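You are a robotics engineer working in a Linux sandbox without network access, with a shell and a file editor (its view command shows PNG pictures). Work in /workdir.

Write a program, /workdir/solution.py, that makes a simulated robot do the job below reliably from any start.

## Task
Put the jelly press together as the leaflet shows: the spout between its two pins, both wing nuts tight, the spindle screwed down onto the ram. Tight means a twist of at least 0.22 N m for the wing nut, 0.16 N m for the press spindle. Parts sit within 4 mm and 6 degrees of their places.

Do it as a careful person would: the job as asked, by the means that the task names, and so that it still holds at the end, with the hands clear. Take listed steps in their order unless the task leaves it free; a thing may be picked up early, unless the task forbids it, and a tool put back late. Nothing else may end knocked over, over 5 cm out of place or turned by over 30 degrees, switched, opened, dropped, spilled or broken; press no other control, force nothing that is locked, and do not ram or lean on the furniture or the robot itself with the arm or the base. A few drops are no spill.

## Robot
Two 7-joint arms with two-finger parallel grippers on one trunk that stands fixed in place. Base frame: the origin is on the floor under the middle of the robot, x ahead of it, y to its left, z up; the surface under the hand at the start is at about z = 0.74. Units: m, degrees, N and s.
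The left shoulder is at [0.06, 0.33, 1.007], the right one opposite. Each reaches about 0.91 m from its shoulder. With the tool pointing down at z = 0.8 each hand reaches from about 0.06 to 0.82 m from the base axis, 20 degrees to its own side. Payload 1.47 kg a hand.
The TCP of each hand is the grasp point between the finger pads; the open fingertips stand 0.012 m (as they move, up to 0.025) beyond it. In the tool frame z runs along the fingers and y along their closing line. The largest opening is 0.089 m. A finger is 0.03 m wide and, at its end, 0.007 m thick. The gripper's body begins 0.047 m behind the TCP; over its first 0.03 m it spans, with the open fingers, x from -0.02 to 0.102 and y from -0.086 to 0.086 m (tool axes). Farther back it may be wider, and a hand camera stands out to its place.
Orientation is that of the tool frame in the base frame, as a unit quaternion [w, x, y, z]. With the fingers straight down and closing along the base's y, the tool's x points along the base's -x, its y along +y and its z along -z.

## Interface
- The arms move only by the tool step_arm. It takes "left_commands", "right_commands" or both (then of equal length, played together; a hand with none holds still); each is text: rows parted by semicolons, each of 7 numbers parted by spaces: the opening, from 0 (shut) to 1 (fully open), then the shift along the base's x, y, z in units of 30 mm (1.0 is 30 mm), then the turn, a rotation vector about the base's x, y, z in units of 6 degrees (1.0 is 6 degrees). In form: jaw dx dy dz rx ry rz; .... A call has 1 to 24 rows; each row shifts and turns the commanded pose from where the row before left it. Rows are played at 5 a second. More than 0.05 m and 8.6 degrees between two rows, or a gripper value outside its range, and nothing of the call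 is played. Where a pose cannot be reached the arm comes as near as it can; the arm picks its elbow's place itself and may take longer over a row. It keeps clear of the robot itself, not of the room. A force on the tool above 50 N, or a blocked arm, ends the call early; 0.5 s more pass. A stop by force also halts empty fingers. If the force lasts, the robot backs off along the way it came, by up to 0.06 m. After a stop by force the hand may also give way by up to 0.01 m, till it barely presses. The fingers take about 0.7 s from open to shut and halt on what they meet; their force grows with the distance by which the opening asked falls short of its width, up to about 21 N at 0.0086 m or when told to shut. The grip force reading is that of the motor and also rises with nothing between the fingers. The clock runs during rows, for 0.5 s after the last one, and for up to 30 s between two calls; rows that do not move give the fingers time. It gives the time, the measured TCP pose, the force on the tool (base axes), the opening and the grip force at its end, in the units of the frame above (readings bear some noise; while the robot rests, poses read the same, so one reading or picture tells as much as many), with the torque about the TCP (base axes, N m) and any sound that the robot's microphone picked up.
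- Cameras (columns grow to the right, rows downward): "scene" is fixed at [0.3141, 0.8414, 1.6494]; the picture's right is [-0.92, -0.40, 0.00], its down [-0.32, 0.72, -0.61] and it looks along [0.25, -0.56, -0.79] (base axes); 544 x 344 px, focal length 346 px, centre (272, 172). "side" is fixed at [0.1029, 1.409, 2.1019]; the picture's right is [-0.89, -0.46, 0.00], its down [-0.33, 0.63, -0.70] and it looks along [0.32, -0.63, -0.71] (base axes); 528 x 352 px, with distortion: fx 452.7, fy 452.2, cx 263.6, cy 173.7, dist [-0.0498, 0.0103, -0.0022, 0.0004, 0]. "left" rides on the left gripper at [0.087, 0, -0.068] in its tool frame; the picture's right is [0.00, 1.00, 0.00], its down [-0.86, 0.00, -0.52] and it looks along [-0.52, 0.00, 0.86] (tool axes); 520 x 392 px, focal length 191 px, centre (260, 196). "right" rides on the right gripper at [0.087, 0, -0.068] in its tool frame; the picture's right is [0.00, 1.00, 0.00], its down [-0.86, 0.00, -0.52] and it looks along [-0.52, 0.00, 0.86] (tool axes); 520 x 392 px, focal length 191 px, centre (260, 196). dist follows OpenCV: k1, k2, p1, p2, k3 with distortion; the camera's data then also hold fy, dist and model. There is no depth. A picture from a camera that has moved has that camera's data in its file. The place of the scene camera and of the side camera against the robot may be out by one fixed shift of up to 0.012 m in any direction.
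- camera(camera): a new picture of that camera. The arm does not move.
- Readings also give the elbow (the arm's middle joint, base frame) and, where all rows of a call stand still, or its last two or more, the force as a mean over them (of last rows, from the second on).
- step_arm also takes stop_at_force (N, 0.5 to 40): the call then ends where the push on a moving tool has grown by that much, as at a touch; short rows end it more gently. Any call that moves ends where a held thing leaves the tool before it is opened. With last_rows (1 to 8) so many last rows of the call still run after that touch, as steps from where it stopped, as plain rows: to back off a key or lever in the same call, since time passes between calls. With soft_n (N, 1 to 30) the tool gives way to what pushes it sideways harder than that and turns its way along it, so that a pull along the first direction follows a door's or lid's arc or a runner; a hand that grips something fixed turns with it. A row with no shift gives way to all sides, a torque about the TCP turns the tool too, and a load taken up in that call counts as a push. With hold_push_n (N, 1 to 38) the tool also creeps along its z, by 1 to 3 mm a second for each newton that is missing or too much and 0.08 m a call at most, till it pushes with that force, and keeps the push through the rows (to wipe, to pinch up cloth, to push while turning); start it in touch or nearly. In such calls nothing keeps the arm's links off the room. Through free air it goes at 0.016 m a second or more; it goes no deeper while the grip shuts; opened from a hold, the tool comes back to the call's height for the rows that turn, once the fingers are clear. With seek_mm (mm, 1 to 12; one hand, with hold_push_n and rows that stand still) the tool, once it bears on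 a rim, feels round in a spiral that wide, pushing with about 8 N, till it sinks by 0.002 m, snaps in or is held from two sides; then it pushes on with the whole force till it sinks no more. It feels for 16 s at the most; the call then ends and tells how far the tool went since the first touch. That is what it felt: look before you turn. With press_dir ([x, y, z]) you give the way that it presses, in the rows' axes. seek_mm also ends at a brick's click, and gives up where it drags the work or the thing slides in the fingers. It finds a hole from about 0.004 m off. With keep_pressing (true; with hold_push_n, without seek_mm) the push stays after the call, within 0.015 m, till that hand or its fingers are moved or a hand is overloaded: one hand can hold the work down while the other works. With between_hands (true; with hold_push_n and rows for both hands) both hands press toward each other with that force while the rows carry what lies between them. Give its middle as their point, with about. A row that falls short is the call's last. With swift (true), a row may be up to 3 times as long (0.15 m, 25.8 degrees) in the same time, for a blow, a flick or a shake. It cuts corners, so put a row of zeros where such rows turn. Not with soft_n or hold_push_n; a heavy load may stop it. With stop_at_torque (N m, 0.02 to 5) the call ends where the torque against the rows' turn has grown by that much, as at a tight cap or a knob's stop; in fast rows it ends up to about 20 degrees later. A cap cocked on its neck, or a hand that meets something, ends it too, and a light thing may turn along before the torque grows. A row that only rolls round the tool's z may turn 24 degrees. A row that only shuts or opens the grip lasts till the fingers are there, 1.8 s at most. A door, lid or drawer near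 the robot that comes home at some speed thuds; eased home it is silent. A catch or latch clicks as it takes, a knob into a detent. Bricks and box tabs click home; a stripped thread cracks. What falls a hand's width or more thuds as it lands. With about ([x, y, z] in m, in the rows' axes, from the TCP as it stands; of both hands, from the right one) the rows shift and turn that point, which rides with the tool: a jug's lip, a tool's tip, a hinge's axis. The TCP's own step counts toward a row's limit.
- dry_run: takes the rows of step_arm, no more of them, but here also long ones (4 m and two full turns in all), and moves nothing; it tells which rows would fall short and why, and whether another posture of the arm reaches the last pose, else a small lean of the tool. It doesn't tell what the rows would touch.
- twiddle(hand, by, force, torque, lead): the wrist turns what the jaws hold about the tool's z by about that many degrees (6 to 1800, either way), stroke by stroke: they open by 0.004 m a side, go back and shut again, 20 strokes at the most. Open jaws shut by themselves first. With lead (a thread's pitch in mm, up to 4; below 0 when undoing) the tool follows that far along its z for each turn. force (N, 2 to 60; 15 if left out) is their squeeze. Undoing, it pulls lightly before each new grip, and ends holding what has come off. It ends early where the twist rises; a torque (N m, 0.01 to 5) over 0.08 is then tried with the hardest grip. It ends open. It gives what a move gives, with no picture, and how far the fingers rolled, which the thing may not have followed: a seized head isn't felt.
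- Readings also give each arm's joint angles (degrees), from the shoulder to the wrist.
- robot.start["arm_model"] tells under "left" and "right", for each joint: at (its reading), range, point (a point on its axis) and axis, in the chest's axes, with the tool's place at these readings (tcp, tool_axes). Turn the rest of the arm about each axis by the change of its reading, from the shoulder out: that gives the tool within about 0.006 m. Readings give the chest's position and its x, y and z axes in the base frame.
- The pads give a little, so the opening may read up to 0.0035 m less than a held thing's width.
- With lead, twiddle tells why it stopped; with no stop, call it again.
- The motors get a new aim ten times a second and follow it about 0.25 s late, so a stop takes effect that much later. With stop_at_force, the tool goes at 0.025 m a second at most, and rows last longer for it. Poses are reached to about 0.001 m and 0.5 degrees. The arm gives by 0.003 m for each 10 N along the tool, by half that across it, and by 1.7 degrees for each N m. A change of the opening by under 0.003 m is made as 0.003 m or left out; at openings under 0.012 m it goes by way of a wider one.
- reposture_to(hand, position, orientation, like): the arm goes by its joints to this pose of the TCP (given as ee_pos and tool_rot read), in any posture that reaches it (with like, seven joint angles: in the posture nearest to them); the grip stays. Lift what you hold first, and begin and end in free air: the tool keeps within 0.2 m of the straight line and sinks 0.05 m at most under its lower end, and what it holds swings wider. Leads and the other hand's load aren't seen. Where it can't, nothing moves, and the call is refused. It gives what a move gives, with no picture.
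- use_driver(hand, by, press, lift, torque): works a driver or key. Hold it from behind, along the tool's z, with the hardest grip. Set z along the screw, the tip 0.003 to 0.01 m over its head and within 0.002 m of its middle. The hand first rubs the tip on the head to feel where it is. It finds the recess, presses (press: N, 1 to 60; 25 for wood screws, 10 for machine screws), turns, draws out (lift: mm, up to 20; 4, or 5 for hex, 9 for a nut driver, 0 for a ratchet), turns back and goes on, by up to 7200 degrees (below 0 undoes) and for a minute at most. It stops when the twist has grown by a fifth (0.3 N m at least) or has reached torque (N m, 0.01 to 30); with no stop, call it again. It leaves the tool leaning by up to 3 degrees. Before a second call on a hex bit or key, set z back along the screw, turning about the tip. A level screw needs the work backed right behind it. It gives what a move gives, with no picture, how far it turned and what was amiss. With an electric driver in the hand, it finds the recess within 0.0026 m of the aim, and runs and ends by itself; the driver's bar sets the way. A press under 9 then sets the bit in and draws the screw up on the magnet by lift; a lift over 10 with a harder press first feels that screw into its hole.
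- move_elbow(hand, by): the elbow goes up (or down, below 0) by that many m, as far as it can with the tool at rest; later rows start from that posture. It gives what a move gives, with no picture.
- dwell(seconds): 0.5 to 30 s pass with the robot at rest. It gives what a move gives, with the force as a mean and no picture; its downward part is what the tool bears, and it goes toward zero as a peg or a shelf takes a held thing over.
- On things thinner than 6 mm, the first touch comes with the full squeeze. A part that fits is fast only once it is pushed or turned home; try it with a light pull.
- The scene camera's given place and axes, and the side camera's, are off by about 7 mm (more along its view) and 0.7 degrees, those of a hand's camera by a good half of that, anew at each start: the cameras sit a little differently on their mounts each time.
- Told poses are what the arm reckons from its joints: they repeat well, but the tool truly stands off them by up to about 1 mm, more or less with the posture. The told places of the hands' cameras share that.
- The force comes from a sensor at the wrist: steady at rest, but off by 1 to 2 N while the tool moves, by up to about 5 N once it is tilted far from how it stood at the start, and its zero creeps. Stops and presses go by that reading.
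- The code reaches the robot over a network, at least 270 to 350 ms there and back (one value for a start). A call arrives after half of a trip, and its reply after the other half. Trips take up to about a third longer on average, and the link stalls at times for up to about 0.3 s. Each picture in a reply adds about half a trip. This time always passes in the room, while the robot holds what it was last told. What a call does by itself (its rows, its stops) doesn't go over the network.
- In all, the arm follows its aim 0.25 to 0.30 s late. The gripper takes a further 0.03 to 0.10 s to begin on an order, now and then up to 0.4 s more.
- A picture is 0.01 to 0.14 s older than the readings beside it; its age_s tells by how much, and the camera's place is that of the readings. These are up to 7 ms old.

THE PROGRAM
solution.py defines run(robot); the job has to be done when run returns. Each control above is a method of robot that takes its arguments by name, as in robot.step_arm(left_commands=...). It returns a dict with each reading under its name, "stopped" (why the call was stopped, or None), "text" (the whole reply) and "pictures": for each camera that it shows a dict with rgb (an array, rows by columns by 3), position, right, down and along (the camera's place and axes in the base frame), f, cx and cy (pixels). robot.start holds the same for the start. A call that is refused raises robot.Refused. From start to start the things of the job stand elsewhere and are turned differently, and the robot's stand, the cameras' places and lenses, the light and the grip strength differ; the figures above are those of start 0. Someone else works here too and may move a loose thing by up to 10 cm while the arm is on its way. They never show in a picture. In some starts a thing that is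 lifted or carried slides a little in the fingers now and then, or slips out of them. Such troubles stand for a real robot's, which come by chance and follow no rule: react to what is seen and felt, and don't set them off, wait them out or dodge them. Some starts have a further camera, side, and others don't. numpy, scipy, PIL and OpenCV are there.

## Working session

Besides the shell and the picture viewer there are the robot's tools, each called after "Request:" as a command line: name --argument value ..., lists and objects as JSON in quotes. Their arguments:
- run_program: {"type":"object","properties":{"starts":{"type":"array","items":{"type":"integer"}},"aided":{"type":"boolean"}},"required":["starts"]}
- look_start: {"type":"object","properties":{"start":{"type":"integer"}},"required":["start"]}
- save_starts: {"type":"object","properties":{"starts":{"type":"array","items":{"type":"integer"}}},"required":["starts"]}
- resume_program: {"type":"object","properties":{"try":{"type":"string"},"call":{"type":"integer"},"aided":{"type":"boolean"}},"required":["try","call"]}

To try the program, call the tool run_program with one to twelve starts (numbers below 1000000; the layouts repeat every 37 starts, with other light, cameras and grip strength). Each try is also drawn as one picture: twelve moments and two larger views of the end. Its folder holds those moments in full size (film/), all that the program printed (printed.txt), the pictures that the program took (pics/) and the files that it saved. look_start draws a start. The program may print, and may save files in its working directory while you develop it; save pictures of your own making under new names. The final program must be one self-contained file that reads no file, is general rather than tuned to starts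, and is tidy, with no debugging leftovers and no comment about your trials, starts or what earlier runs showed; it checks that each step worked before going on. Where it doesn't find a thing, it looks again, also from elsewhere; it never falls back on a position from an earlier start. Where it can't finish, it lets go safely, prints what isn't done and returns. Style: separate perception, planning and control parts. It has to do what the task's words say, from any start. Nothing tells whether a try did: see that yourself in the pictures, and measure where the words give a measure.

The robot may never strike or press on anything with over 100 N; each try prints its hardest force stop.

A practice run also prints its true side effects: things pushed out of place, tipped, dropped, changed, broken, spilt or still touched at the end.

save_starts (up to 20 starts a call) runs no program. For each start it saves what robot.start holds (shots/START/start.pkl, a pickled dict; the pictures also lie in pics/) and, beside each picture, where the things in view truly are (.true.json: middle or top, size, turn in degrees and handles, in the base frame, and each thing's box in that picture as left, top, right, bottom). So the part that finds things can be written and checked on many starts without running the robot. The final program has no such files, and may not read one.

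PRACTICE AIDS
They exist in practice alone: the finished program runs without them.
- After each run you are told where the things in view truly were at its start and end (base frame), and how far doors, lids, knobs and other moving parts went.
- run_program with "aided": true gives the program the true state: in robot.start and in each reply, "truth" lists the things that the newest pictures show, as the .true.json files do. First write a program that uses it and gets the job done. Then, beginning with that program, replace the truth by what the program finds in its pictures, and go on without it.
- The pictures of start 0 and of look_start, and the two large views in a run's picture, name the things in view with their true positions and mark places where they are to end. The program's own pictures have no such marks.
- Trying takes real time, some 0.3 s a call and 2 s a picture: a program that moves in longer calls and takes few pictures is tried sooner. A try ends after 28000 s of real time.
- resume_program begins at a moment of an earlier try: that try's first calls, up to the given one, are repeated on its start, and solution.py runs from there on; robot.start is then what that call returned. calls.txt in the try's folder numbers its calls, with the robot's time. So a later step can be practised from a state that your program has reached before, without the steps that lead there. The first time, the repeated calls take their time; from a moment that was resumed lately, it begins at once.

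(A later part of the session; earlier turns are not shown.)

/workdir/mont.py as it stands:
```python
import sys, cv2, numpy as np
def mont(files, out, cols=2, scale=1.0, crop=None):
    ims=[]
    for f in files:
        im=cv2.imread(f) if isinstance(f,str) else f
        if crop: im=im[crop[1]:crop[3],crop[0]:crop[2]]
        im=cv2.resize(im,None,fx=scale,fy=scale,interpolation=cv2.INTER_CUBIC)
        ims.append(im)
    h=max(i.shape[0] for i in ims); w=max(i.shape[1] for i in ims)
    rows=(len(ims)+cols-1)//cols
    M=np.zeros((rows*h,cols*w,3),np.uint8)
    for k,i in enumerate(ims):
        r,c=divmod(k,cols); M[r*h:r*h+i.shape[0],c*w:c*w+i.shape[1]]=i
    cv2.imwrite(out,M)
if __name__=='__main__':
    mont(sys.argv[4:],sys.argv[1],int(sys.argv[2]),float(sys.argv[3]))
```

```bash
cd /workdir && cat > truth.py <<'EOF'
import json,glob
def things(s):
    out={}
    for f in sorted(glob.glob(f'/workdir/shots/{s}/pics/*.true.json')):
        for t in json.load(open(f))['things']:
            out[(t['name'],tuple(t['centre']))]=t
    return list(out.values())
if __name__=='__main__':
    import collections,os
    by=collections.defaultdict(list)
    for s in range(37):
        if not os.path.exists(f'shots/{s}'): continue
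        for t in things(s): by[t['name']].append((s,t))
    for n,l in by.items():
        print('==',n,len(l))
        for s,t in l:
            if n=='oak stave' and t['tilt']==0 and abs(t['centre'][2]-l[0][1]['centre'][2])<0.03: continue
            print(s,{k:v for k,v in t.items() if k not in('name','box')})
EOF
python3 truth.py | cut -c1-170 | head -150
```

```text
== jelly press stand 37
0 {'centre': [0.703, 0.205, 0.835], 'size': [0.272, 0.212, 0.19], 'yaw': -10.0, 'tilt': 0, 'foot_top_z': [0.74, 0.93]}
1 {'centre': [0.665, 0.3, 0.835], 'size': [0.272, 0.212, 0.19], 'yaw': -90.0, 'tilt': 0, 'foot_top_z': [0.74, 0.93]}
2 {'centre': [0.669, 0.264, 0.835], 'size': [0.272, 0.212, 0.19], 'yaw': -92.0, 'tilt': 0, 'foot_top_z': [0.74, 0.93]}
3 {'centre': [0.601, 0.251, 0.835], 'size': [0.272, 0.212, 0.19], 'yaw': -6.0, 'tilt': 0, 'foot_top_z': [0.74, 0.93]}
4 {'centre': [0.567, 0.142, 0.835], 'size': [0.272, 0.212, 0.19], 'yaw': -91.0, 'tilt': 0, 'foot_top_z': [0.74, 0.93]}
5 {'centre': [0.565, 0.25, 0.835], 'size': [0.272, 0.212, 0.19], 'yaw': -87.0, 'tilt': 0, 'foot_top_z': [0.74, 0.93]}
6 {'centre': [0.615, 0.25, 0.835], 'size': [0.272, 0.212, 0.19], 'yaw': -90.0, 'tilt': 0, 'foot_top_z': [0.74, 0.93]}
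7 {'centre': [0.608, 0.321, 0.835], 'size': [0.272, 0.212, 0.19], 'yaw': 88.0, 'tilt': 0, 'foot_top_z': [0.74, 0.93]}
8 {'centre': [0.618, 0.148, 0.835], 'size': [0.272, 0.212, 0.19], 'yaw': -91.0, 'tilt': 0, 'foot_top_z': [0.74, 0.93]}
9 {'centre': [0.597, 0.175, 0.835], 'size': [0.272, 0.212, 0.19], 'yaw': -95.0, 'tilt': 0, 'foot_top_z': [0.74, 0.93]}
10 {'centre': [0.637, 0.194, 0.835], 'size': [0.272, 0.212, 0.19], 'yaw': -95.0, 'tilt': 0, 'foot_top_z': [0.74, 0.93]}
11 {'centre': [0.567, 0.291, 0.835], 'size': [0.272, 0.212, 0.19], 'yaw': -173.0, 'tilt': 0, 'foot_top_z': [0.74, 0.93]}
12 {'centre': [0.652, 0.114, 0.835], 'size': [0.272, 0.212, 0.19], 'yaw': 90.0, 'tilt': 0, 'foot_top_z': [0.74, 0.93]}
13 {'centre': [0.585, 0.263, 0.835], 'size': [0.272, 0.212, 0.19], 'yaw': -168.0, 'tilt': 0, 'foot_top_z': [0.74, 0.93]}
14 {'centre': [0.462, 0.587, 0.835], 'size': [0.272, 0.212, 0.19], 'yaw': 45.0, 'tilt': 0, 'foot_top_z': [0.74, 0.93]}
15 {'centre': [0.61, 0.156, 0.835], 'size': [0.272, 0.212, 0.19], 'yaw': -99.0, 'tilt': 0, 'foot_top_z': [0.74, 0.93]}
16 {'centre': [0.665, 0.15, 0.835], 'size': [0.272, 0.212, 0.19], 'yaw': -90.0, 'tilt': 0, 'foot_top_z': [0.74, 0.93]}
17 {'centre': [0.648, 0.144, 0.835], 'size': [0.272, 0.212, 0.19], 'yaw': 179.0, 'tilt': 0, 'foot_top_z': [0.74, 0.93]}
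18 {'centre': [0.646, 0.207, 0.835], 'size': [0.272, 0.212, 0.19], 'yaw': -88.0, 'tilt': 0, 'foot_top_z': [0.74, 0.93]}
19 {'centre': [0.627, 0.21, 0.835], 'size': [0.272, 0.212, 0.19], 'yaw': -176.0, 'tilt': 0, 'foot_top_z': [0.74, 0.93]}
20 {'centre': [0.569, 0.141, 0.835], 'size': [0.272, 0.212, 0.19], 'yaw': -178.0, 'tilt': 0, 'foot_top_z': [0.74, 0.93]}
21 {'centre': [0.618, 0.171, 0.835], 'size': [0.272, 0.212, 0.19], 'yaw': -173.0, 'tilt': 0, 'foot_top_z': [0.74, 0.93]}
22 {'centre': [0.639, 0.173, 0.835], 'size': [0.272, 0.212, 0.19], 'yaw': -88.0, 'tilt': 0, 'foot_top_z': [0.74, 0.93]}
23 {'centre': [0.665, 0.1, 0.835], 'size': [0.272, 0.212, 0.19], 'yaw': -90.0, 'tilt': 0, 'foot_top_z': [0.74, 0.93]}
24 {'centre': [0.565, 0.25, 0.835], 'size': [0.272, 0.212, 0.19], 'yaw': -90.0, 'tilt': 0, 'foot_top_z': [0.74, 0.93]}
25 {'centre': [0.583, 0.192, 0.835], 'size': [0.272, 0.212, 0.19], 'yaw': -89.0, 'tilt': 0, 'foot_top_z': [0.74, 0.93]}
26 {'centre': [0.649, 0.271, 0.835], 'size': [0.272, 0.212, 0.19], 'yaw': -173.0, 'tilt': 0, 'foot_top_z': [0.74, 0.93]}
27 {'centre': [0.694, 0.143, 0.835], 'size': [0.272, 0.212, 0.19], 'yaw': -96.0, 'tilt': 0, 'foot_top_z': [0.74, 0.93]}
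28 {'centre': [0.548, 0.257, 0.835], 'size': [0.272, 0.212, 0.19], 'yaw': -88.0, 'tilt': 0, 'foot_top_z': [0.74, 0.93]}
29 {'centre': [0.555, 0.153, 0.835], 'size': [0.272, 0.212, 0.19], 'yaw': -92.0, 'tilt': 0, 'foot_top_z': [0.74, 0.93]}
30 {'centre': [0.625, 0.324, 0.835], 'size': [0.272, 0.212, 0.19], 'yaw': 4.0, 'tilt': 0, 'foot_top_z': [0.74, 0.93]}
31 {'centre': [0.665, 0.3, 0.835], 'size': [0.272, 0.212, 0.19], 'yaw': -90.0, 'tilt': 0, 'foot_top_z': [0.74, 0.93]}
32 {'centre': [0.648, 0.268, 0.835], 'size': [0.272, 0.212, 0.19], 'yaw': -88.0, 'tilt': 0, 'foot_top_z': [0.74, 0.93]}
33 {'centre': [0.572, 0.138, 0.835], 'size': [0.272, 0.212, 0.19], 'yaw': 91.0, 'tilt': 0, 'foot_top_z': [0.74, 0.93]}
34 {'centre': [0.616, 0.128, 0.835], 'size': [0.272, 0.212, 0.19], 'yaw': -90.0, 'tilt': 0, 'foot_top_z': [0.74, 0.93]}
35 {'centre': [0.692, 0.278, 0.835], 'size': [0.272, 0.212, 0.19], 'yaw': -92.0, 'tilt': 0, 'foot_top_z': [0.74, 0.93]}
36 {'centre': [0.598, 0.09, 0.835], 'size': [0.272, 0.212, 0.19], 'yaw': -98.0, 'tilt': 0, 'foot_top_z': [0.74, 0.93]}
== juice pan 37
0 {'centre': [0.55, 0.505, 0.75], 'size': [0.183, 0.214, 0.02], 'yaw': 171.0, 'tilt': 0, 'foot_top_z': [0.74, 0.76]}
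1 {'centre': [0.519, 0.651, 0.75], 'size': [0.183, 0.214, 0.02], 'yaw': -150.0, 'tilt': 0, 'foot_top_z': [0.74, 0.76]}
2 {'centre': [0.54, 0.624, 0.75], 'size': [0.183, 0.214, 0.02], 'yaw': -143.0, 'tilt': 0, 'foot_top_z': [0.74, 0.76]}
3 {'centre': [0.471, 0.534, 0.75], 'size': [0.183, 0.214, 0.02], 'yaw': -87.0, 'tilt': 0, 'foot_top_z': [0.74, 0.76]}
4 {'centre': [0.496, 0.621, 0.75], 'size': [0.183, 0.214, 0.02], 'yaw': -85.0, 'tilt': 0, 'foot_top_z': [0.74, 0.76]}
5 {'centre': [0.435, 0.605, 0.75], 'size': [0.183, 0.214, 0.02], 'yaw': 12.0, 'tilt': 0, 'foot_top_z': [0.74, 0.76]}
6 {'centre': [0.46, 0.546, 0.75], 'size': [0.183, 0.214, 0.02], 'yaw': -141.0, 'tilt': 0, 'foot_top_z': [0.74, 0.76]}
7 {'centre': [0.431, 0.668, 0.75], 'size': [0.183, 0.214, 0.02], 'yaw': 119.0, 'tilt': 0, 'foot_top_z': [0.74, 0.76]}
8 {'centre': [0.517, 0.404, 0.75], 'size': [0.183, 0.214, 0.02], 'yaw': -92.0, 'tilt': 0, 'foot_top_z': [0.74, 0.76]}
9 {'centre': [0.467, 0.481, 0.75], 'size': [0.183, 0.214, 0.02], 'yaw': 66.0, 'tilt': 0, 'foot_top_z': [0.74, 0.76]}
10 {'centre': [0.486, 0.506, 0.75], 'size': [0.183, 0.214, 0.02], 'yaw': 63.0, 'tilt': 0, 'foot_top_z': [0.74, 0.76]}
11 {'centre': [0.405, 0.687, 0.75], 'size': [0.183, 0.214, 0.02], 'yaw': 166.0, 'tilt': 0, 'foot_top_z': [0.74, 0.76]}
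12 {'centre': [0.534, 0.403, 0.75], 'size': [0.183, 0.214, 0.02], 'yaw': 98.0, 'tilt': 0, 'foot_top_z': [0.74, 0.76]}
13 {'centre': [0.433, 0.664, 0.75], 'size': [0.183, 0.214, 0.02], 'yaw': -136.0, 'tilt': 0, 'foot_top_z': [0.74, 0.76]}
14 {'centre': [0.106, 0.764, 0.75], 'size': [0.183, 0.214, 0.02], 'yaw': -51.0, 'tilt': 0, 'foot_top_z': [0.74, 0.76]}
15 {'centre': [0.454, 0.472, 0.75], 'size': [0.183, 0.214, 0.02], 'yaw': -82.0, 'tilt': 0, 'foot_top_z': [0.74, 0.76]}
16 {'centre': [0.529, 0.422, 0.75], 'size': [0.183, 0.214, 0.02], 'yaw': 1.0, 'tilt': 0, 'foot_top_z': [0.74, 0.76]}
17 {'centre': [0.513, 0.425, 0.75], 'size': [0.183, 0.214, 0.02], 'yaw': 157.0, 'tilt': 0, 'foot_top_z': [0.74, 0.76]}
18 {'centre': [0.498, 0.52, 0.75], 'size': [0.183, 0.214, 0.02], 'yaw': 166.0, 'tilt': 0, 'foot_top_z': [0.74, 0.76]}
19 {'centre': [0.449, 0.517, 0.75], 'size': [0.183, 0.214, 0.02], 'yaw': 93.0, 'tilt': 0, 'foot_top_z': [0.74, 0.76]}
20 {'centre': [0.393, 0.378, 0.75], 'size': [0.183, 0.214, 0.02], 'yaw': 79.0, 'tilt': 0, 'foot_top_z': [0.74, 0.76]}
21 {'centre': [0.441, 0.477, 0.75], 'size': [0.183, 0.214, 0.02], 'yaw': -104.0, 'tilt': 0, 'foot_top_z': [0.74, 0.76]}
22 {'centre': [0.496, 0.438, 0.75], 'size': [0.183, 0.214, 0.02], 'yaw': -82.0, 'tilt': 0, 'foot_top_z': [0.74, 0.76]}
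23 {'centre': [0.549, 0.366, 0.75], 'size': [0.183, 0.214, 0.02], 'yaw': 91.0, 'tilt': 0, 'foot_top_z': [0.74, 0.76]}
24 {'centre': [0.435, 0.557, 0.75], 'size': [0.183, 0.214, 0.02], 'yaw': -88.0, 'tilt': 0, 'foot_top_z': [0.74, 0.76]}
25 {'centre': [0.444, 0.543, 0.75], 'size': [0.183, 0.214, 0.02], 'yaw': 67.0, 'tilt': 0, 'foot_top_z': [0.74, 0.76]}
26 {'centre': [0.465, 0.537, 0.75], 'size': [0.183, 0.214, 0.02], 'yaw': -4.0, 'tilt': 0, 'foot_top_z': [0.74, 0.76]}
27 {'centre': [0.521, 0.487, 0.75], 'size': [0.183, 0.214, 0.02], 'yaw': -111.0, 'tilt': 0, 'foot_top_z': [0.74, 0.76]}
28 {'centre': [0.413, 0.553, 0.75], 'size': [0.183, 0.214, 0.02], 'yaw': -30.0, 'tilt': 0, 'foot_top_z': [0.74, 0.76]}
29 {'centre': [0.456, 0.435, 0.75], 'size': [0.183, 0.214, 0.02], 'yaw': -109.0, 'tilt': 0, 'foot_top_z': [0.74, 0.76]}
30 {'centre': [0.517, 0.672, 0.75], 'size': [0.183, 0.214, 0.02], 'yaw': 4.0, 'tilt': 0, 'foot_top_z': [0.74, 0.76]}
31 {'centre': [0.544, 0.595, 0.75], 'size': [0.183, 0.214, 0.02], 'yaw': -84.0, 'tilt': 0, 'foot_top_z': [0.74, 0.76]}
32 {'centre': [0.525, 0.629, 0.75], 'size': [0.183, 0.214, 0.02], 'yaw': -151.0, 'tilt': 0, 'foot_top_z': [0.74, 0.76]}
33 {'centre': [0.43, 0.435, 0.75], 'size': [0.183, 0.214, 0.02], 'yaw': -89.0, 'tilt': 0, 'foot_top_z': [0.74, 0.76]}
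34 {'centre': [0.492, 0.439, 0.75], 'size': [0.183, 0.214, 0.02], 'yaw': -89.0, 'tilt': 0, 'foot_top_z': [0.74, 0.76]}
35 {'centre': [0.515, 0.635, 0.75], 'size': [0.183, 0.214, 0.02], 'yaw': 103.0, 'tilt': 0, 'foot_top_z': [0.74, 0.76]}
36 {'centre': [0.53, 0.469, 0.75], 'size': [0.183, 0.214, 0.02], 'yaw': -4.0, 'tilt': 0, 'foot_top_z': [0.74, 0.76]}
== socket ring 37
0 {'centre': [0.797, 0.439, 0.749], 'size': [0.143, 0.14, 0.018], 'yaw': 174.0, 'tilt': 0, 'foot_top_z': [0.74, 0.758]}
1 {'centre': [0.76, 0.533, 0.749], 'size': [0.143, 0.14, 0.018], 'yaw': -82.0, 'tilt': 0, 'foot_top_z': [0.74, 0.758]}
2 {'centre': [0.777, 0.495, 0.749], 'size': [0.143, 0.14, 0.018], 'yaw': -90.0, 'tilt': 0, 'foot_top_z': [0.74, 0.758]}
3 {'centre': [0.692, 0.496, 0.749], 'size': [0.143, 0.14, 0.018], 'yaw': -81.0, 'tilt': 0, 'foot_top_z': [0.74, 0.758]}
4 {'centre': [0.588, 0.416, 0.749], 'size': [0.143, 0.14, 0.018], 'yaw': -162.0, 'tilt': 0, 'foot_top_z': [0.74, 0.758]}
5 {'centre': [0.656, 0.484, 0.749], 'size': [0.143, 0.14, 0.018], 'yaw': -86.0, 'tilt': 0, 'foot_top_z': [0.74, 0.758]}
6 {'centre': [0.713, 0.478, 0.749], 'size': [0.143, 0.14, 0.018], 'yaw': -86.0, 'tilt': 0, 'foot_top_z': [0.74, 0.758]}
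7 {'centre': [0.674, 0.574, 0.749], 'size': [0.143, 0.14, 0.018], 'yaw': 16.0, 'tilt': 0, 'foot_top_z': [0.74, 0.758]}
8 {'centre': [0.73, 0.397, 0.749], 'size': [0.143, 0.14, 0.018], 'yaw': -175.0, 'tilt': 0, 'foot_top_z': [0.74, 0.758]}
9 {'centre': [0.75, 0.463, 0.749], 'size': [0.143, 0.14, 0.018], 'yaw': 74.0, 'tilt': 0, 'foot_top_z': [0.74, 0.758]}
10 {'centre': [0.73, 0.45, 0.749], 'size': [0.143, 0.14, 0.018], 'yaw': -96.0, 'tilt': 0, 'foot_top_z': [0.74, 0.758]}
11 {'centre': [0.632, 0.523, 0.749], 'size': [0.143, 0.14, 0.018], 'yaw': -108.0, 'tilt': 0, 'foot_top_z': [0.74, 0.758]}
12 {'centre': [0.748, 0.4, 0.749], 'size': [0.143, 0.14, 0.018], 'yaw': -4.0, 'tilt': 0, 'foot_top_z': [0.74, 0.758]}
13 {'centre': [0.691, 0.496, 0.749], 'size': [0.143, 0.14, 0.018], 'yaw': -89.0, 'tilt': 0, 'foot_top_z': [0.74, 0.758]}
14 {'centre': [0.373, 0.791, 0.749], 'size': [0.143, 0.14, 0.018], 'yaw': 135.0, 'tilt': 0, 'foot_top_z': [0.74, 0.758]}
15 {'centre': [0.687, 0.4, 0.749], 'size': [0.143, 0.14, 0.018], 'yaw': -91.0, 'tilt': 0, 'foot_top_z': [0.74, 0.758]}
16 {'centre': [0.756, 0.421, 0.749], 'size': [0.143, 0.14, 0.018], 'yaw': 3.0, 'tilt': 0, 'foot_top_z': [0.74, 0.758]}
17 {'centre': [0.727, 0.345, 0.749], 'size': [0.143, 0.14, 0.018], 'yaw': -90.0, 'tilt': 0, 'foot_top_z': [0.74, 0.758]}
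18 {'centre': [0.733, 0.453, 0.749], 'size': [0.143, 0.14, 0.018], 'yaw': 74.0, 'tilt': 0, 'foot_top_z': [0.74, 0.758]}
19 {'centre': [0.669, 0.511, 0.749], 'size': [0.143, 0.14, 0.018], 'yaw': -85.0, 'tilt': 0, 'foot_top_z': [0.74, 0.758]}
20 {'centre': [0.607, 0.34, 0.749], 'size': [0.143, 0.14, 0.018], 'yaw': -89.0, 'tilt': 0, 'foot_top_z': [0.74, 0.758]}
21 {'centre': [0.686, 0.386, 0.749], 'size': [0.143, 0.14, 0.018], 'yaw': -87.0, 'tilt': 0, 'foot_top_z': [0.74, 0.758]}
22 {'centre': [0.787, 0.453, 0.749], 'size': [0.143, 0.14, 0.018], 'yaw': -86.0, 'tilt': 0, 'foot_top_z': [0.74, 0.758]}
23 {'centre': [0.797, 0.365, 0.749], 'size': [0.143, 0.14, 0.018], 'yaw': -89.0, 'tilt': 0, 'foot_top_z': [0.74, 0.758]}
24 {'centre': [0.684, 0.488, 0.749], 'size': [0.143, 0.14, 0.018], 'yaw': -77.0, 'tilt': 0, 'foot_top_z': [0.74, 0.758]}
25 {'centre': [0.689, 0.44, 0.749], 'size': [0.143, 0.14, 0.018], 'yaw': -77.0, 'tilt': 0, 'foot_top_z': [0.74, 0.758]}
26 {'centre': [0.667, 0.495, 0.749], 'size': [0.143, 0.14, 0.018], 'yaw': -79.0, 'tilt': 0, 'foot_top_z': [0.74, 0.758]}
27 {'centre': [0.78, 0.393, 0.749], 'size': [0.143, 0.14, 0.018], 'yaw': -94.0, 'tilt': 0, 'foot_top_z': [0.74, 0.758]}
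28 {'centre': [0.677, 0.509, 0.749], 'size': [0.143, 0.14, 0.018], 'yaw': -156.0, 'tilt': 0, 'foot_top_z': [0.74, 0.758]}
29 {'centre': [0.677, 0.395, 0.749], 'size': [0.143, 0.14, 0.018], 'yaw': -90.0, 'tilt': 0, 'foot_top_z': [0.74, 0.758]}
30 {'centre': [0.712, 0.535, 0.749], 'size': [0.143, 0.14, 0.018], 'yaw': -97.0, 'tilt': 0, 'foot_top_z': [0.74, 0.758]}
31 {'centre': [0.785, 0.583, 0.749], 'size': [0.143, 0.14, 0.018], 'yaw': -85.0, 'tilt': 0, 'foot_top_z': [0.74, 0.758]}
32 {'centre': [0.804, 0.515, 0.749], 'size': [0.143, 0.14, 0.018], 'yaw': -87.0, 'tilt': 0, 'foot_top_z': [0.74, 0.758]}
33 {'centre': [0.641, 0.422, 0.749], 'size': [0.143, 0.14, 0.018], 'yaw': -87.0, 'tilt': 0, 'foot_top_z': [0.74, 0.758]}
34 {'centre': [0.699, 0.452, 0.749], 'size': [0.143, 0.14, 0.018], 'yaw': -101.0, 'tilt': 0, 'foot_top_z': [0.74, 0.758]}
35 {'centre': [0.746, 0.508, 0.749], 'size': [0.143, 0.14, 0.018], 'yaw': -2.0, 'tilt': 0, 'foot_top_z': [0.74, 0.758]}
36 {'centre': [0.726, 0.358, 0.749], 'size': [0.143, 0.14, 0.018], 'yaw': -80.0, 'tilt': 0, 'foot_top_z': [0.74, 0.758]}
== oak stave 333
6 {'centre': [0.382, 0.062, 0.755], 'size': [0.031, 0.012, 0.095], 'yaw': 104.0, 'tilt': 90, 'foot_top_z': [0.74, 0.771]}
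8 {'centre': [0.616, -0.006, 0.755], 'size': [0.031, 0.012, 0.095], 'yaw': 33.0, 'tilt': 90, 'foot_top_z': [0.74, 0.771]}
10 {'centre': [0.531, 0.048, 0.755], 'size': [0.031, 0.012, 0.095], 'yaw': 12.0, 'tilt': 90, 'foot_top_z': [0.74, 0.771]}
23 {'centre': [0.618, -0.247, 0.746], 'size': [0.031, 0.012, 0.095], 'yaw': 87.0, 'tilt': 90, 'foot_top_z': [0.74, 0.752]}
26 {'centre': [0.394, -0.109, 0.755], 'size': [0.031, 0.012, 0.095], 'yaw': -97.0, 'tilt': 90, 'foot_top_z': [0.74, 0.771]}
32 {'centre': [0.608, -0.124, 0.76], 'size': [0.031, 0.012, 0.095], 'yaw': 179.0, 'tilt': 72, 'foot_top_z': [0.739, 0.78]}
33 {'centre': [0.495, -0.116, 0.755], 'size': [0.031, 0.012, 0.095], 'yaw': -61.0, 'tilt': 90, 'foot_top_z': [0.74, 0.771]}
34 {'centre': [0.521, -0.203, 0.751], 'size': [0.031, 0.012, 0.095], 'yaw': 83.0, 'tilt': 88, 'foot_top_z': [0.74, 0.762]}
36 {'centre': [0.605, -0.194, 0.746], 'size': [0.031, 0.012, 0.095], 'yaw': 41.0, 'tilt': 90, 'foot_top_z': [0.74, 0.752]}
== basket hoop 37
0 {'centre': [0.741, -0.021, 0.748], 'size': [0.135, 0.133, 0.016], 'yaw': -97.0, 'tilt': 0, 'foot_top_z': [0.74, 0.756]}
1 {'centre': [0.815, 0.052, 0.748], 'size': [0.135, 0.133, 0.016], 'yaw': -95.0, 'tilt': 0, 'foot_top_z': [0.74, 0.756]}
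2 {'centre': [0.753, -0.003, 0.748], 'size': [0.135, 0.133, 0.016], 'yaw': -46.0, 'tilt': 0, 'foot_top_z': [0.74, 0.756]}
3 {'centre': [0.684, 0.015, 0.748], 'size': [0.135, 0.133, 0.016], 'yaw': -102.0, 'tilt': 0, 'foot_top_z': [0.74, 0.756]}
4 {'centre': [0.653, -0.099, 0.748], 'size': [0.135, 0.133, 0.016], 'yaw': -98.0, 'tilt': 0, 'foot_top_z': [0.74, 0.756]}
5 {'centre': [0.652, 0.02, 0.748], 'size': [0.135, 0.133, 0.016], 'yaw': -3.0, 'tilt': 0, 'foot_top_z': [0.74, 0.756]}
6 {'centre': [0.723, 0.006, 0.748], 'size': [0.135, 0.133, 0.016], 'yaw': -20.0, 'tilt': 0, 'foot_top_z': [0.74, 0.756]}
7 {'centre': [0.637, 0.082, 0.748], 'size': [0.135, 0.133, 0.016], 'yaw': -78.0, 'tilt': 0, 'foot_top_z': [0.74, 0.756]}
8 {'centre': [0.667, -0.095, 0.748], 'size': [0.135, 0.133, 0.016], 'yaw': -90.0, 'tilt': 0, 'foot_top_z': [0.74, 0.756]}
9 {'centre': [0.673, -0.085, 0.748], 'size': [0.135, 0.133, 0.016], 'yaw': -176.0, 'tilt': 0, 'foot_top_z': [0.74, 0.756]}
10 {'centre': [0.656, -0.064, 0.748], 'size': [0.135, 0.133, 0.016], 'yaw': -95.0, 'tilt': 0, 'foot_top_z': [0.74, 0.756]}
11 {'centre': [0.544, 0.038, 0.748], 'size': [0.135, 0.133, 0.016], 'yaw': 99.0, 'tilt': 0, 'foot_top_z': [0.74, 0.756]}
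12 {'centre': [0.69, -0.131, 0.748], 'size': [0.135, 0.133, 0.016], 'yaw': -85.0, 'tilt': 0, 'foot_top_z': [0.74, 0.756]}
13 {'centre': [0.732, -0.044, 0.748], 'size': [0.135, 0.133, 0.016], 'yaw': -18.0, 'tilt': 0, 'foot_top_z': [0.74, 0.756]}
14 {'centre': [0.668, 0.494, 0.748], 'size': [0.135, 0.133, 0.016], 'yaw': -152.0, 'tilt': 0, 'foot_top_z': [0.74, 0.756]}
15 {'centre': [0.65, -0.105, 0.748], 'size': [0.135, 0.133, 0.016], 'yaw': 65.0, 'tilt': 0, 'foot_top_z': [0.74, 0.756]}
16 {'centre': [0.72, -0.09, 0.748], 'size': [0.135, 0.133, 0.016], 'yaw': -95.0, 'tilt': 0, 'foot_top_z': [0.74, 0.756]}
17 {'centre': [0.678, -0.074, 0.748], 'size': [0.135, 0.133, 0.016], 'yaw': -176.0, 'tilt': 0, 'foot_top_z': [0.74, 0.756]}
18 {'centre': [0.733, -0.043, 0.748], 'size': [0.135, 0.133, 0.016], 'yaw': -82.0, 'tilt': 0, 'foot_top_z': [0.74, 0.756]}
19 {'centre': [0.692, -0.013, 0.748], 'size': [0.135, 0.133, 0.016], 'yaw': 85.0, 'tilt': 0, 'foot_top_z': [0.74, 0.756]}
20 {'centre': [0.58, -0.16, 0.748], 'size': [0.135, 0.133, 0.016], 'yaw': -163.0, 'tilt': 0, 'foot_top_z': [0.74, 0.756]}
21 {'centre': [0.623, -0.103, 0.748], 'size': [0.135, 0.133, 0.016], 'yaw': -88.0, 'tilt': 0, 'foot_top_z': [0.74, 0.756]}
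22 {'centre': [0.717, -0.116, 0.748], 'size': [0.135, 0.133, 0.016], 'yaw': -106.0, 'tilt': 0, 'foot_top_z': [0.74, 0.756]}
23 {'centre': [0.75, -0.141, 0.748], 'size': [0.135, 0.133, 0.016], 'yaw': -82.0, 'tilt': 0, 'foot_top_z': [0.74, 0.756]}
24 {'centre': [0.663, 0.01, 0.748], 'size': [0.135, 0.133, 0.016], 'yaw': -16.0, 'tilt': 0, 'foot_top_z': [0.74, 0.756]}
```

```bash
cd /workdir && python3 truth.py | sed -e "s/'//g" | awk '/== wooden ram/,0' | cut -c1-150 | sed -e 's/centre: //; s/foot_top_z/z/' 
```

```text
== wooden ram 37
0 {[0.852, 0.636, 0.788], size: [0.096, 0.096, 0.096], yaw: -161.0, tilt: 0, z: [0.74, 0.836]}
1 {[0.749, 0.697, 0.788], size: [0.096, 0.096, 0.096], yaw: -39.0, tilt: 0, z: [0.74, 0.836]}
2 {[0.818, 0.688, 0.788], size: [0.096, 0.096, 0.096], yaw: 144.0, tilt: 0, z: [0.74, 0.836]}
3 {[0.734, 0.732, 0.788], size: [0.096, 0.096, 0.096], yaw: 106.0, tilt: 0, z: [0.74, 0.836]}
4 {[0.8, 0.534, 0.788], size: [0.096, 0.096, 0.096], yaw: 60.0, tilt: 0, z: [0.74, 0.836]}
5 {[0.814, 0.627, 0.788], size: [0.096, 0.096, 0.096], yaw: -61.0, tilt: 0, z: [0.74, 0.836]}
6 {[0.682, 0.696, 0.788], size: [0.096, 0.096, 0.096], yaw: 57.0, tilt: 0, z: [0.74, 0.836]}
7 {[0.735, 0.785, 0.788], size: [0.096, 0.096, 0.096], yaw: 96.0, tilt: 0, z: [0.74, 0.836]}
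8 {[0.765, 0.605, 0.788], size: [0.096, 0.096, 0.096], yaw: 111.0, tilt: 0, z: [0.74, 0.836]}
9 {[0.818, 0.64, 0.788], size: [0.096, 0.096, 0.096], yaw: 51.0, tilt: 0, z: [0.74, 0.836]}
10 {[0.704, 0.63, 0.788], size: [0.096, 0.096, 0.096], yaw: -120.0, tilt: 0, z: [0.74, 0.836]}
11 {[0.637, 0.773, 0.788], size: [0.096, 0.096, 0.096], yaw: 119.0, tilt: 0, z: [0.74, 0.836]}
12 {[0.811, 0.599, 0.788], size: [0.096, 0.096, 0.096], yaw: 173.0, tilt: 0, z: [0.74, 0.836]}
13 {[0.781, 0.649, 0.788], size: [0.096, 0.096, 0.096], yaw: -160.0, tilt: 0, z: [0.74, 0.836]}
14 {[0.298, 1.013, 0.788], size: [0.096, 0.096, 0.096], yaw: -13.0, tilt: 0, z: [0.74, 0.836]}
15 {[0.683, 0.595, 0.788], size: [0.096, 0.096, 0.096], yaw: 47.0, tilt: 0, z: [0.74, 0.836]}
16 {[0.795, 0.632, 0.788], size: [0.096, 0.096, 0.096], yaw: -164.0, tilt: 0, z: [0.74, 0.836]}
17 {[0.752, 0.511, 0.788], size: [0.096, 0.096, 0.096], yaw: -163.0, tilt: 0, z: [0.74, 0.836]}
18 {[0.739, 0.702, 0.788], size: [0.096, 0.096, 0.096], yaw: -92.0, tilt: 0, z: [0.74, 0.836]}
19 {[0.708, 0.67, 0.788], size: [0.096, 0.096, 0.096], yaw: 81.0, tilt: 0, z: [0.74, 0.836]}
20 {[0.668, 0.556, 0.788], size: [0.096, 0.096, 0.096], yaw: -2.0, tilt: 0, z: [0.74, 0.836]}
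21 {[0.641, 0.571, 0.788], size: [0.096, 0.096, 0.096], yaw: 88.0, tilt: 0, z: [0.74, 0.836]}
22 {[0.704, 0.649, 0.788], size: [0.096, 0.096, 0.096], yaw: -136.0, tilt: 0, z: [0.74, 0.836]}
23 {[0.655, 0.572, 0.788], size: [0.096, 0.096, 0.096], yaw: -11.0, tilt: 0, z: [0.74, 0.836]}
24 {[0.755, 0.656, 0.788], size: [0.096, 0.096, 0.096], yaw: 60.0, tilt: 0, z: [0.74, 0.836]}
25 {[0.763, 0.619, 0.788], size: [0.096, 0.096, 0.096], yaw: 122.0, tilt: 0, z: [0.74, 0.836]}
26 {[0.676, 0.656, 0.788], size: [0.096, 0.096, 0.096], yaw: -157.0, tilt: 0, z: [0.74, 0.836]}
27 {[0.722, 0.558, 0.788], size: [0.096, 0.096, 0.096], yaw: -6.0, tilt: 0, z: [0.74, 0.836]}
28 {[0.724, 0.695, 0.788], size: [0.096, 0.096, 0.096], yaw: -79.0, tilt: 0, z: [0.74, 0.836]}
29 {[0.73, 0.557, 0.788], size: [0.096, 0.096, 0.096], yaw: 2.0, tilt: 0, z: [0.74, 0.836]}
30 {[0.754, 0.765, 0.788], size: [0.096, 0.096, 0.096], yaw: -8.0, tilt: 0, z: [0.74, 0.836]}
31 {[0.81, 0.781, 0.788], size: [0.096, 0.096, 0.096], yaw: 0.0, tilt: 0, z: [0.74, 0.836]}
32 {[0.814, 0.68, 0.788], size: [0.096, 0.096, 0.096], yaw: -138.0, tilt: 0, z: [0.74, 0.836]}
33 {[0.579, 0.652, 0.788], size: [0.096, 0.096, 0.096], yaw: -149.0, tilt: 0, z: [0.74, 0.836]}
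34 {[0.69, 0.675, 0.788], size: [0.096, 0.096, 0.096], yaw: 154.0, tilt: 0, z: [0.74, 0.836]}
35 {[0.747, 0.681, 0.788], size: [0.096, 0.096, 0.096], yaw: -41.0, tilt: 0, z: [0.74, 0.836]}
36 {[0.777, 0.541, 0.788], size: [0.096, 0.096, 0.096], yaw: 161.0, tilt: 0, z: [0.74, 0.836]}
== press yoke 37
0 {[0.504, 0.225, 0.751], size: [0.256, 0.036, 0.022], yaw: -94.0, tilt: 0, z: [0.74, 0.762]}
1 {[0.462, 0.316, 0.751], size: [0.256, 0.036, 0.022], yaw: -88.0, tilt: 0, z: [0.74, 0.762]}
2 {[0.509, 0.234, 0.751], size: [0.256, 0.036, 0.022], yaw: -89.0, tilt: 0, z: [0.74, 0.762]}
3 {[0.374, 0.256, 0.751], size: [0.256, 0.036, 0.022], yaw: -84.0, tilt: 0, z: [0.74, 0.762]}
4 {[0.391, 0.224, 0.751], size: [0.256, 0.036, 0.022], yaw: -104.0, tilt: 0, z: [0.74, 0.762]}
5 {[0.382, 0.298, 0.751], size: [0.256, 0.036, 0.022], yaw: -91.0, tilt: 0, z: [0.74, 0.762]}
6 {[0.423, 0.247, 0.751], size: [0.256, 0.036, 0.022], yaw: -93.0, tilt: 0, z: [0.74, 0.762]}
7 {[0.349, 0.336, 0.751], size: [0.256, 0.036, 0.022], yaw: 82.0, tilt: 0, z: [0.74, 0.762]}
8 {[0.462, 0.136, 0.751], size: [0.256, 0.036, 0.022], yaw: -90.0, tilt: 0, z: [0.74, 0.762]}
9 {[0.41, 0.187, 0.751], size: [0.256, 0.036, 0.022], yaw: 104.0, tilt: 0, z: [0.74, 0.762]}
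10 {[0.435, 0.2, 0.751], size: [0.256, 0.036, 0.022], yaw: -90.0, tilt: 0, z: [0.74, 0.762]}
11 {[0.343, 0.301, 0.751], size: [0.256, 0.036, 0.022], yaw: -93.0, tilt: 0, z: [0.74, 0.762]}
12 {[0.459, 0.14, 0.751], size: [0.256, 0.036, 0.022], yaw: -81.0, tilt: 0, z: [0.74, 0.762]}
13 {[0.368, 0.28, 0.751], size: [0.256, 0.036, 0.022], yaw: -87.0, tilt: 0, z: [0.74, 0.762]}
14 {[0.254, 0.481, 0.751], size: [0.256, 0.036, 0.022], yaw: 145.0, tilt: 0, z: [0.74, 0.762]}
15 {[0.375, 0.158, 0.751], size: [0.256, 0.036, 0.022], yaw: -92.0, tilt: 0, z: [0.74, 0.762]}
16 {[0.485, 0.15, 0.751], size: [0.256, 0.036, 0.022], yaw: -90.0, tilt: 0, z: [0.74, 0.762]}
17 {[0.434, 0.112, 0.751], size: [0.256, 0.036, 0.022], yaw: -90.0, tilt: 0, z: [0.74, 0.762]}
18 {[0.435, 0.2, 0.751], size: [0.256, 0.036, 0.022], yaw: -90.0, tilt: 0, z: [0.74, 0.762]}
19 {[0.385, 0.269, 0.751], size: [0.256, 0.036, 0.022], yaw: -93.0, tilt: 0, z: [0.74, 0.762]}
20 {[0.379, 0.108, 0.751], size: [0.256, 0.036, 0.022], yaw: -95.0, tilt: 0, z: [0.74, 0.762]}
21 {[0.367, 0.174, 0.751], size: [0.256, 0.036, 0.022], yaw: 85.0, tilt: 0, z: [0.74, 0.762]}
22 {[0.438, 0.128, 0.751], size: [0.256, 0.036, 0.022], yaw: -90.0, tilt: 0, z: [0.74, 0.762]}
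23 {[0.473, 0.118, 0.751], size: [0.256, 0.036, 0.022], yaw: -79.0, tilt: 0, z: [0.74, 0.762]}
24 {[0.377, 0.27, 0.751], size: [0.256, 0.036, 0.022], yaw: -94.0, tilt: 0, z: [0.74, 0.762]}
25 {[0.39, 0.191, 0.751], size: [0.256, 0.036, 0.022], yaw: -92.0, tilt: 0, z: [0.74, 0.762]}
26 {[0.435, 0.25, 0.751], size: [0.256, 0.036, 0.022], yaw: -90.0, tilt: 0, z: [0.74, 0.762]}
27 {[0.488, 0.176, 0.751], size: [0.256, 0.036, 0.022], yaw: -89.0, tilt: 0, z: [0.74, 0.762]}
28 {[0.389, 0.242, 0.751], size: [0.256, 0.036, 0.022], yaw: -96.0, tilt: 0, z: [0.74, 0.762]}
29 {[0.334, 0.131, 0.751], size: [0.256, 0.036, 0.022], yaw: -87.0, tilt: 0, z: [0.74, 0.762]}
30 {[0.435, 0.3, 0.751], size: [0.256, 0.036, 0.022], yaw: -90.0, tilt: 0, z: [0.74, 0.762]}
31 {[0.474, 0.328, 0.751], size: [0.256, 0.036, 0.022], yaw: -91.0, tilt: 0, z: [0.74, 0.762]}
32 {[0.465, 0.276, 0.751], size: [0.256, 0.036, 0.022], yaw: -92.0, tilt: 0, z: [0.74, 0.762]}
33 {[0.308, 0.137, 0.751], size: [0.256, 0.036, 0.022], yaw: 89.0, tilt: 0, z: [0.74, 0.762]}
34 {[0.39, 0.159, 0.751], size: [0.256, 0.036, 0.022], yaw: -84.0, tilt: 0, z: [0.74, 0.762]}
35 {[0.405, 0.234, 0.751], size: [0.256, 0.036, 0.022], yaw: 92.0, tilt: 0, z: [0.74, 0.762]}
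36 {[0.439, 0.17, 0.751], size: [0.256, 0.036, 0.022], yaw: -90.0, tilt: 0, z: [0.74, 0.762]}
== thick washer 37
0 {[0.608, -0.244, 0.758], size: [0.022, 0.022, 0.004], yaw: -80.0, tilt: 0, z: [0.756, 0.76]}
1 {[0.601, -0.1, 0.758], size: [0.022, 0.022, 0.004], yaw: -90.0, tilt: 0, z: [0.756, 0.76]}
2 {[0.601, -0.15, 0.758], size: [0.022, 0.022, 0.004], yaw: -90.0, tilt: 0, z: [0.756, 0.76]}
3 {[0.534, -0.152, 0.758], size: [0.022, 0.022, 0.004], yaw: -92.0, tilt: 0, z: [0.756, 0.76]}
4 {[0.501, -0.25, 0.758], size: [0.022, 0.022, 0.004], yaw: -90.0, tilt: 0, z: [0.756, 0.76]}
5 {[0.501, -0.15, 0.758], size: [0.022, 0.022, 0.004], yaw: -90.0, tilt: 0, z: [0.756, 0.76]}
6 {[0.551, -0.14, 0.758], size: [0.022, 0.022, 0.004], yaw: -90.0, tilt: 0, z: [0.756, 0.76]}
7 {[0.466, -0.108, 0.758], size: [0.022, 0.022, 0.004], yaw: -93.0, tilt: 0, z: [0.756, 0.76]}
8 {[0.551, -0.25, 0.758], size: [0.022, 0.022, 0.004], yaw: -90.0, tilt: 0, z: [0.756, 0.76]}
9 {[0.551, -0.25, 0.758], size: [0.022, 0.022, 0.004], yaw: -90.0, tilt: 0, z: [0.756, 0.76]}
10 {[0.551, -0.2, 0.758], size: [0.022, 0.022, 0.004], yaw: -90.0, tilt: 0, z: [0.756, 0.76]}
11 {[0.451, -0.1, 0.758], size: [0.022, 0.022, 0.004], yaw: -90.0, tilt: 0, z: [0.756, 0.76]}
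12 {[0.589, -0.32, 0.758], size: [0.022, 0.022, 0.004], yaw: -90.0, tilt: 0, z: [0.756, 0.76]}
13 {[0.505, -0.156, 0.758], size: [0.022, 0.022, 0.004], yaw: -89.0, tilt: 0, z: [0.756, 0.76]}
14 {[0.672, 0.248, 0.758], size: [0.022, 0.022, 0.004], yaw: -45.0, tilt: 0, z: [0.756, 0.76]}
15 {[0.501, -0.25, 0.758], size: [0.022, 0.022, 0.004], yaw: -90.0, tilt: 0, z: [0.756, 0.76]}
16 {[0.591, -0.246, 0.758], size: [0.022, 0.022, 0.004], yaw: -81.0, tilt: 0, z: [0.756, 0.76]}
17 {[0.561, -0.274, 0.758], size: [0.022, 0.022, 0.004], yaw: -84.0, tilt: 0, z: [0.756, 0.76]}
18 {[0.551, -0.2, 0.758], size: [0.022, 0.022, 0.004], yaw: -90.0, tilt: 0, z: [0.756, 0.76]}
19 {[0.501, -0.15, 0.758], size: [0.022, 0.022, 0.004], yaw: -90.0, tilt: 0, z: [0.756, 0.76]}
20 {[0.451, -0.3, 0.758], size: [0.022, 0.022, 0.004], yaw: -90.0, tilt: 0, z: [0.756, 0.76]}
21 {[0.508, -0.241, 0.758], size: [0.022, 0.022, 0.004], yaw: -91.0, tilt: 0, z: [0.756, 0.76]}
22 {[0.551, -0.25, 0.758], size: [0.022, 0.022, 0.004], yaw: -90.0, tilt: 0, z: [0.756, 0.76]}
23 {[0.601, -0.3, 0.758], size: [0.022, 0.022, 0.004], yaw: -90.0, tilt: 0, z: [0.756, 0.76]}
24 {[0.501, -0.15, 0.758], size: [0.022, 0.022, 0.004], yaw: -90.0, tilt: 0, z: [0.756, 0.76]}
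25 {[0.501, -0.2, 0.758], size: [0.022, 0.022, 0.004], yaw: -90.0, tilt: 0, z: [0.756, 0.76]}
26 {[0.565, -0.149, 0.758], size: [0.022, 0.022, 0.004], yaw: -91.0, tilt: 0, z: [0.756, 0.76]}
27 {[0.597, -0.25, 0.758], size: [0.022, 0.022, 0.004], yaw: -95.0, tilt: 0, z: [0.756, 0.76]}
28 {[0.481, -0.154, 0.758], size: [0.022, 0.022, 0.004], yaw: -91.0, tilt: 0, z: [0.756, 0.76]}
29 {[0.486, -0.259, 0.758], size: [0.022, 0.022, 0.004], yaw: -94.0, tilt: 0, z: [0.756, 0.76]}
30 {[0.639, -0.13, 0.758], size: [0.022, 0.022, 0.004], yaw: -73.0, tilt: 0, z: [0.756, 0.76]}
31 {[0.601, -0.1, 0.758], size: [0.022, 0.022, 0.004], yaw: -90.0, tilt: 0, z: [0.756, 0.76]}
32 {[0.643, -0.15, 0.758], size: [0.022, 0.022, 0.004], yaw: -90.0, tilt: 0, z: [0.756, 0.76]}
33 {[0.451, -0.25, 0.758], size: [0.022, 0.022, 0.004], yaw: -90.0, tilt: 0, z: [0.756, 0.76]}
34 {[0.553, -0.252, 0.758], size: [0.022, 0.022, 0.004], yaw: -90.0, tilt: 0, z: [0.756, 0.76]}
35 {[0.551, -0.15, 0.758], size: [0.022, 0.022, 0.004], yaw: -90.0, tilt: 0, z: [0.756, 0.76]}
36 {[0.551, -0.3, 0.758], size: [0.022, 0.022, 0.004], yaw: -90.0, tilt: 0, z: [0.756, 0.76]}
```

Request:
look_start --start 14

```text
clock: 0.0
left_ee_pos: [0.4154, 0.4883, 1.0635]
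left_tool_rot: [0.0, -0.001, 1.0, 0.0]
left_contact_force: [0.0, 0.0, 0.0]
left_ft_torque: [0.0, 0.0, 0.0]
left_grip_width: 0.0888
left_grasp_force: 0.0
left_joint angles: [-45.9, -18.6, 18.5, 118.9, 6.0, 78.9, 150.6]
left_elbow: [0.04, 0.2851, 1.3009]
right_ee_pos: [0.4571, 0.0727, 1.0213]
right_tool_rot: [0.0, 0.0, 1.0, 0.0]
right_contact_force: [0.0, 0.0, 0.0]
right_ft_torque: [0.0, 0.0, 0.0]
right_grip_width: 0.0888
right_grasp_force: 0.0
right_joint angles: [41.0, 17.6, 5.3, 85.6, -1.6, 76.9, -133.5]
right_elbow: [0.1608, -0.235, 1.27]
chest position: [-0.0, -0.0, 1.0072]
chest axes: [[1.0, 0.0004, 0.0], [-0.0004, 1.0, 0.0], [0.0, 0.0, 1.0]]
pictures: runs/003_start14/pics/000_scene.png, runs/003_start14/pics/000_right.png, runs/003_start14/pics/000_left.png, runs/003_start14/pics/000_side.png
```

```bash
cd /workdir && python3 mont.py v/a.png 2 1.6 shots/14/pics/000_{scene,side,left,right}.png; python3 mont.py v/b.png 3 1.1 shots/{10,11,12,13,15,16,17,18,19}/pics/000_scene.png;  python3 mont.py v/c.png 3 1.1 shots/{20,21,22,23,24,25,26,27,28}/pics/000_scene.png; python3 mont.py v/d.png 3 1.1 shots/{29,30,31,32,33,34,35,36}/pics/000_scene.png
```

```text
(no output)
```

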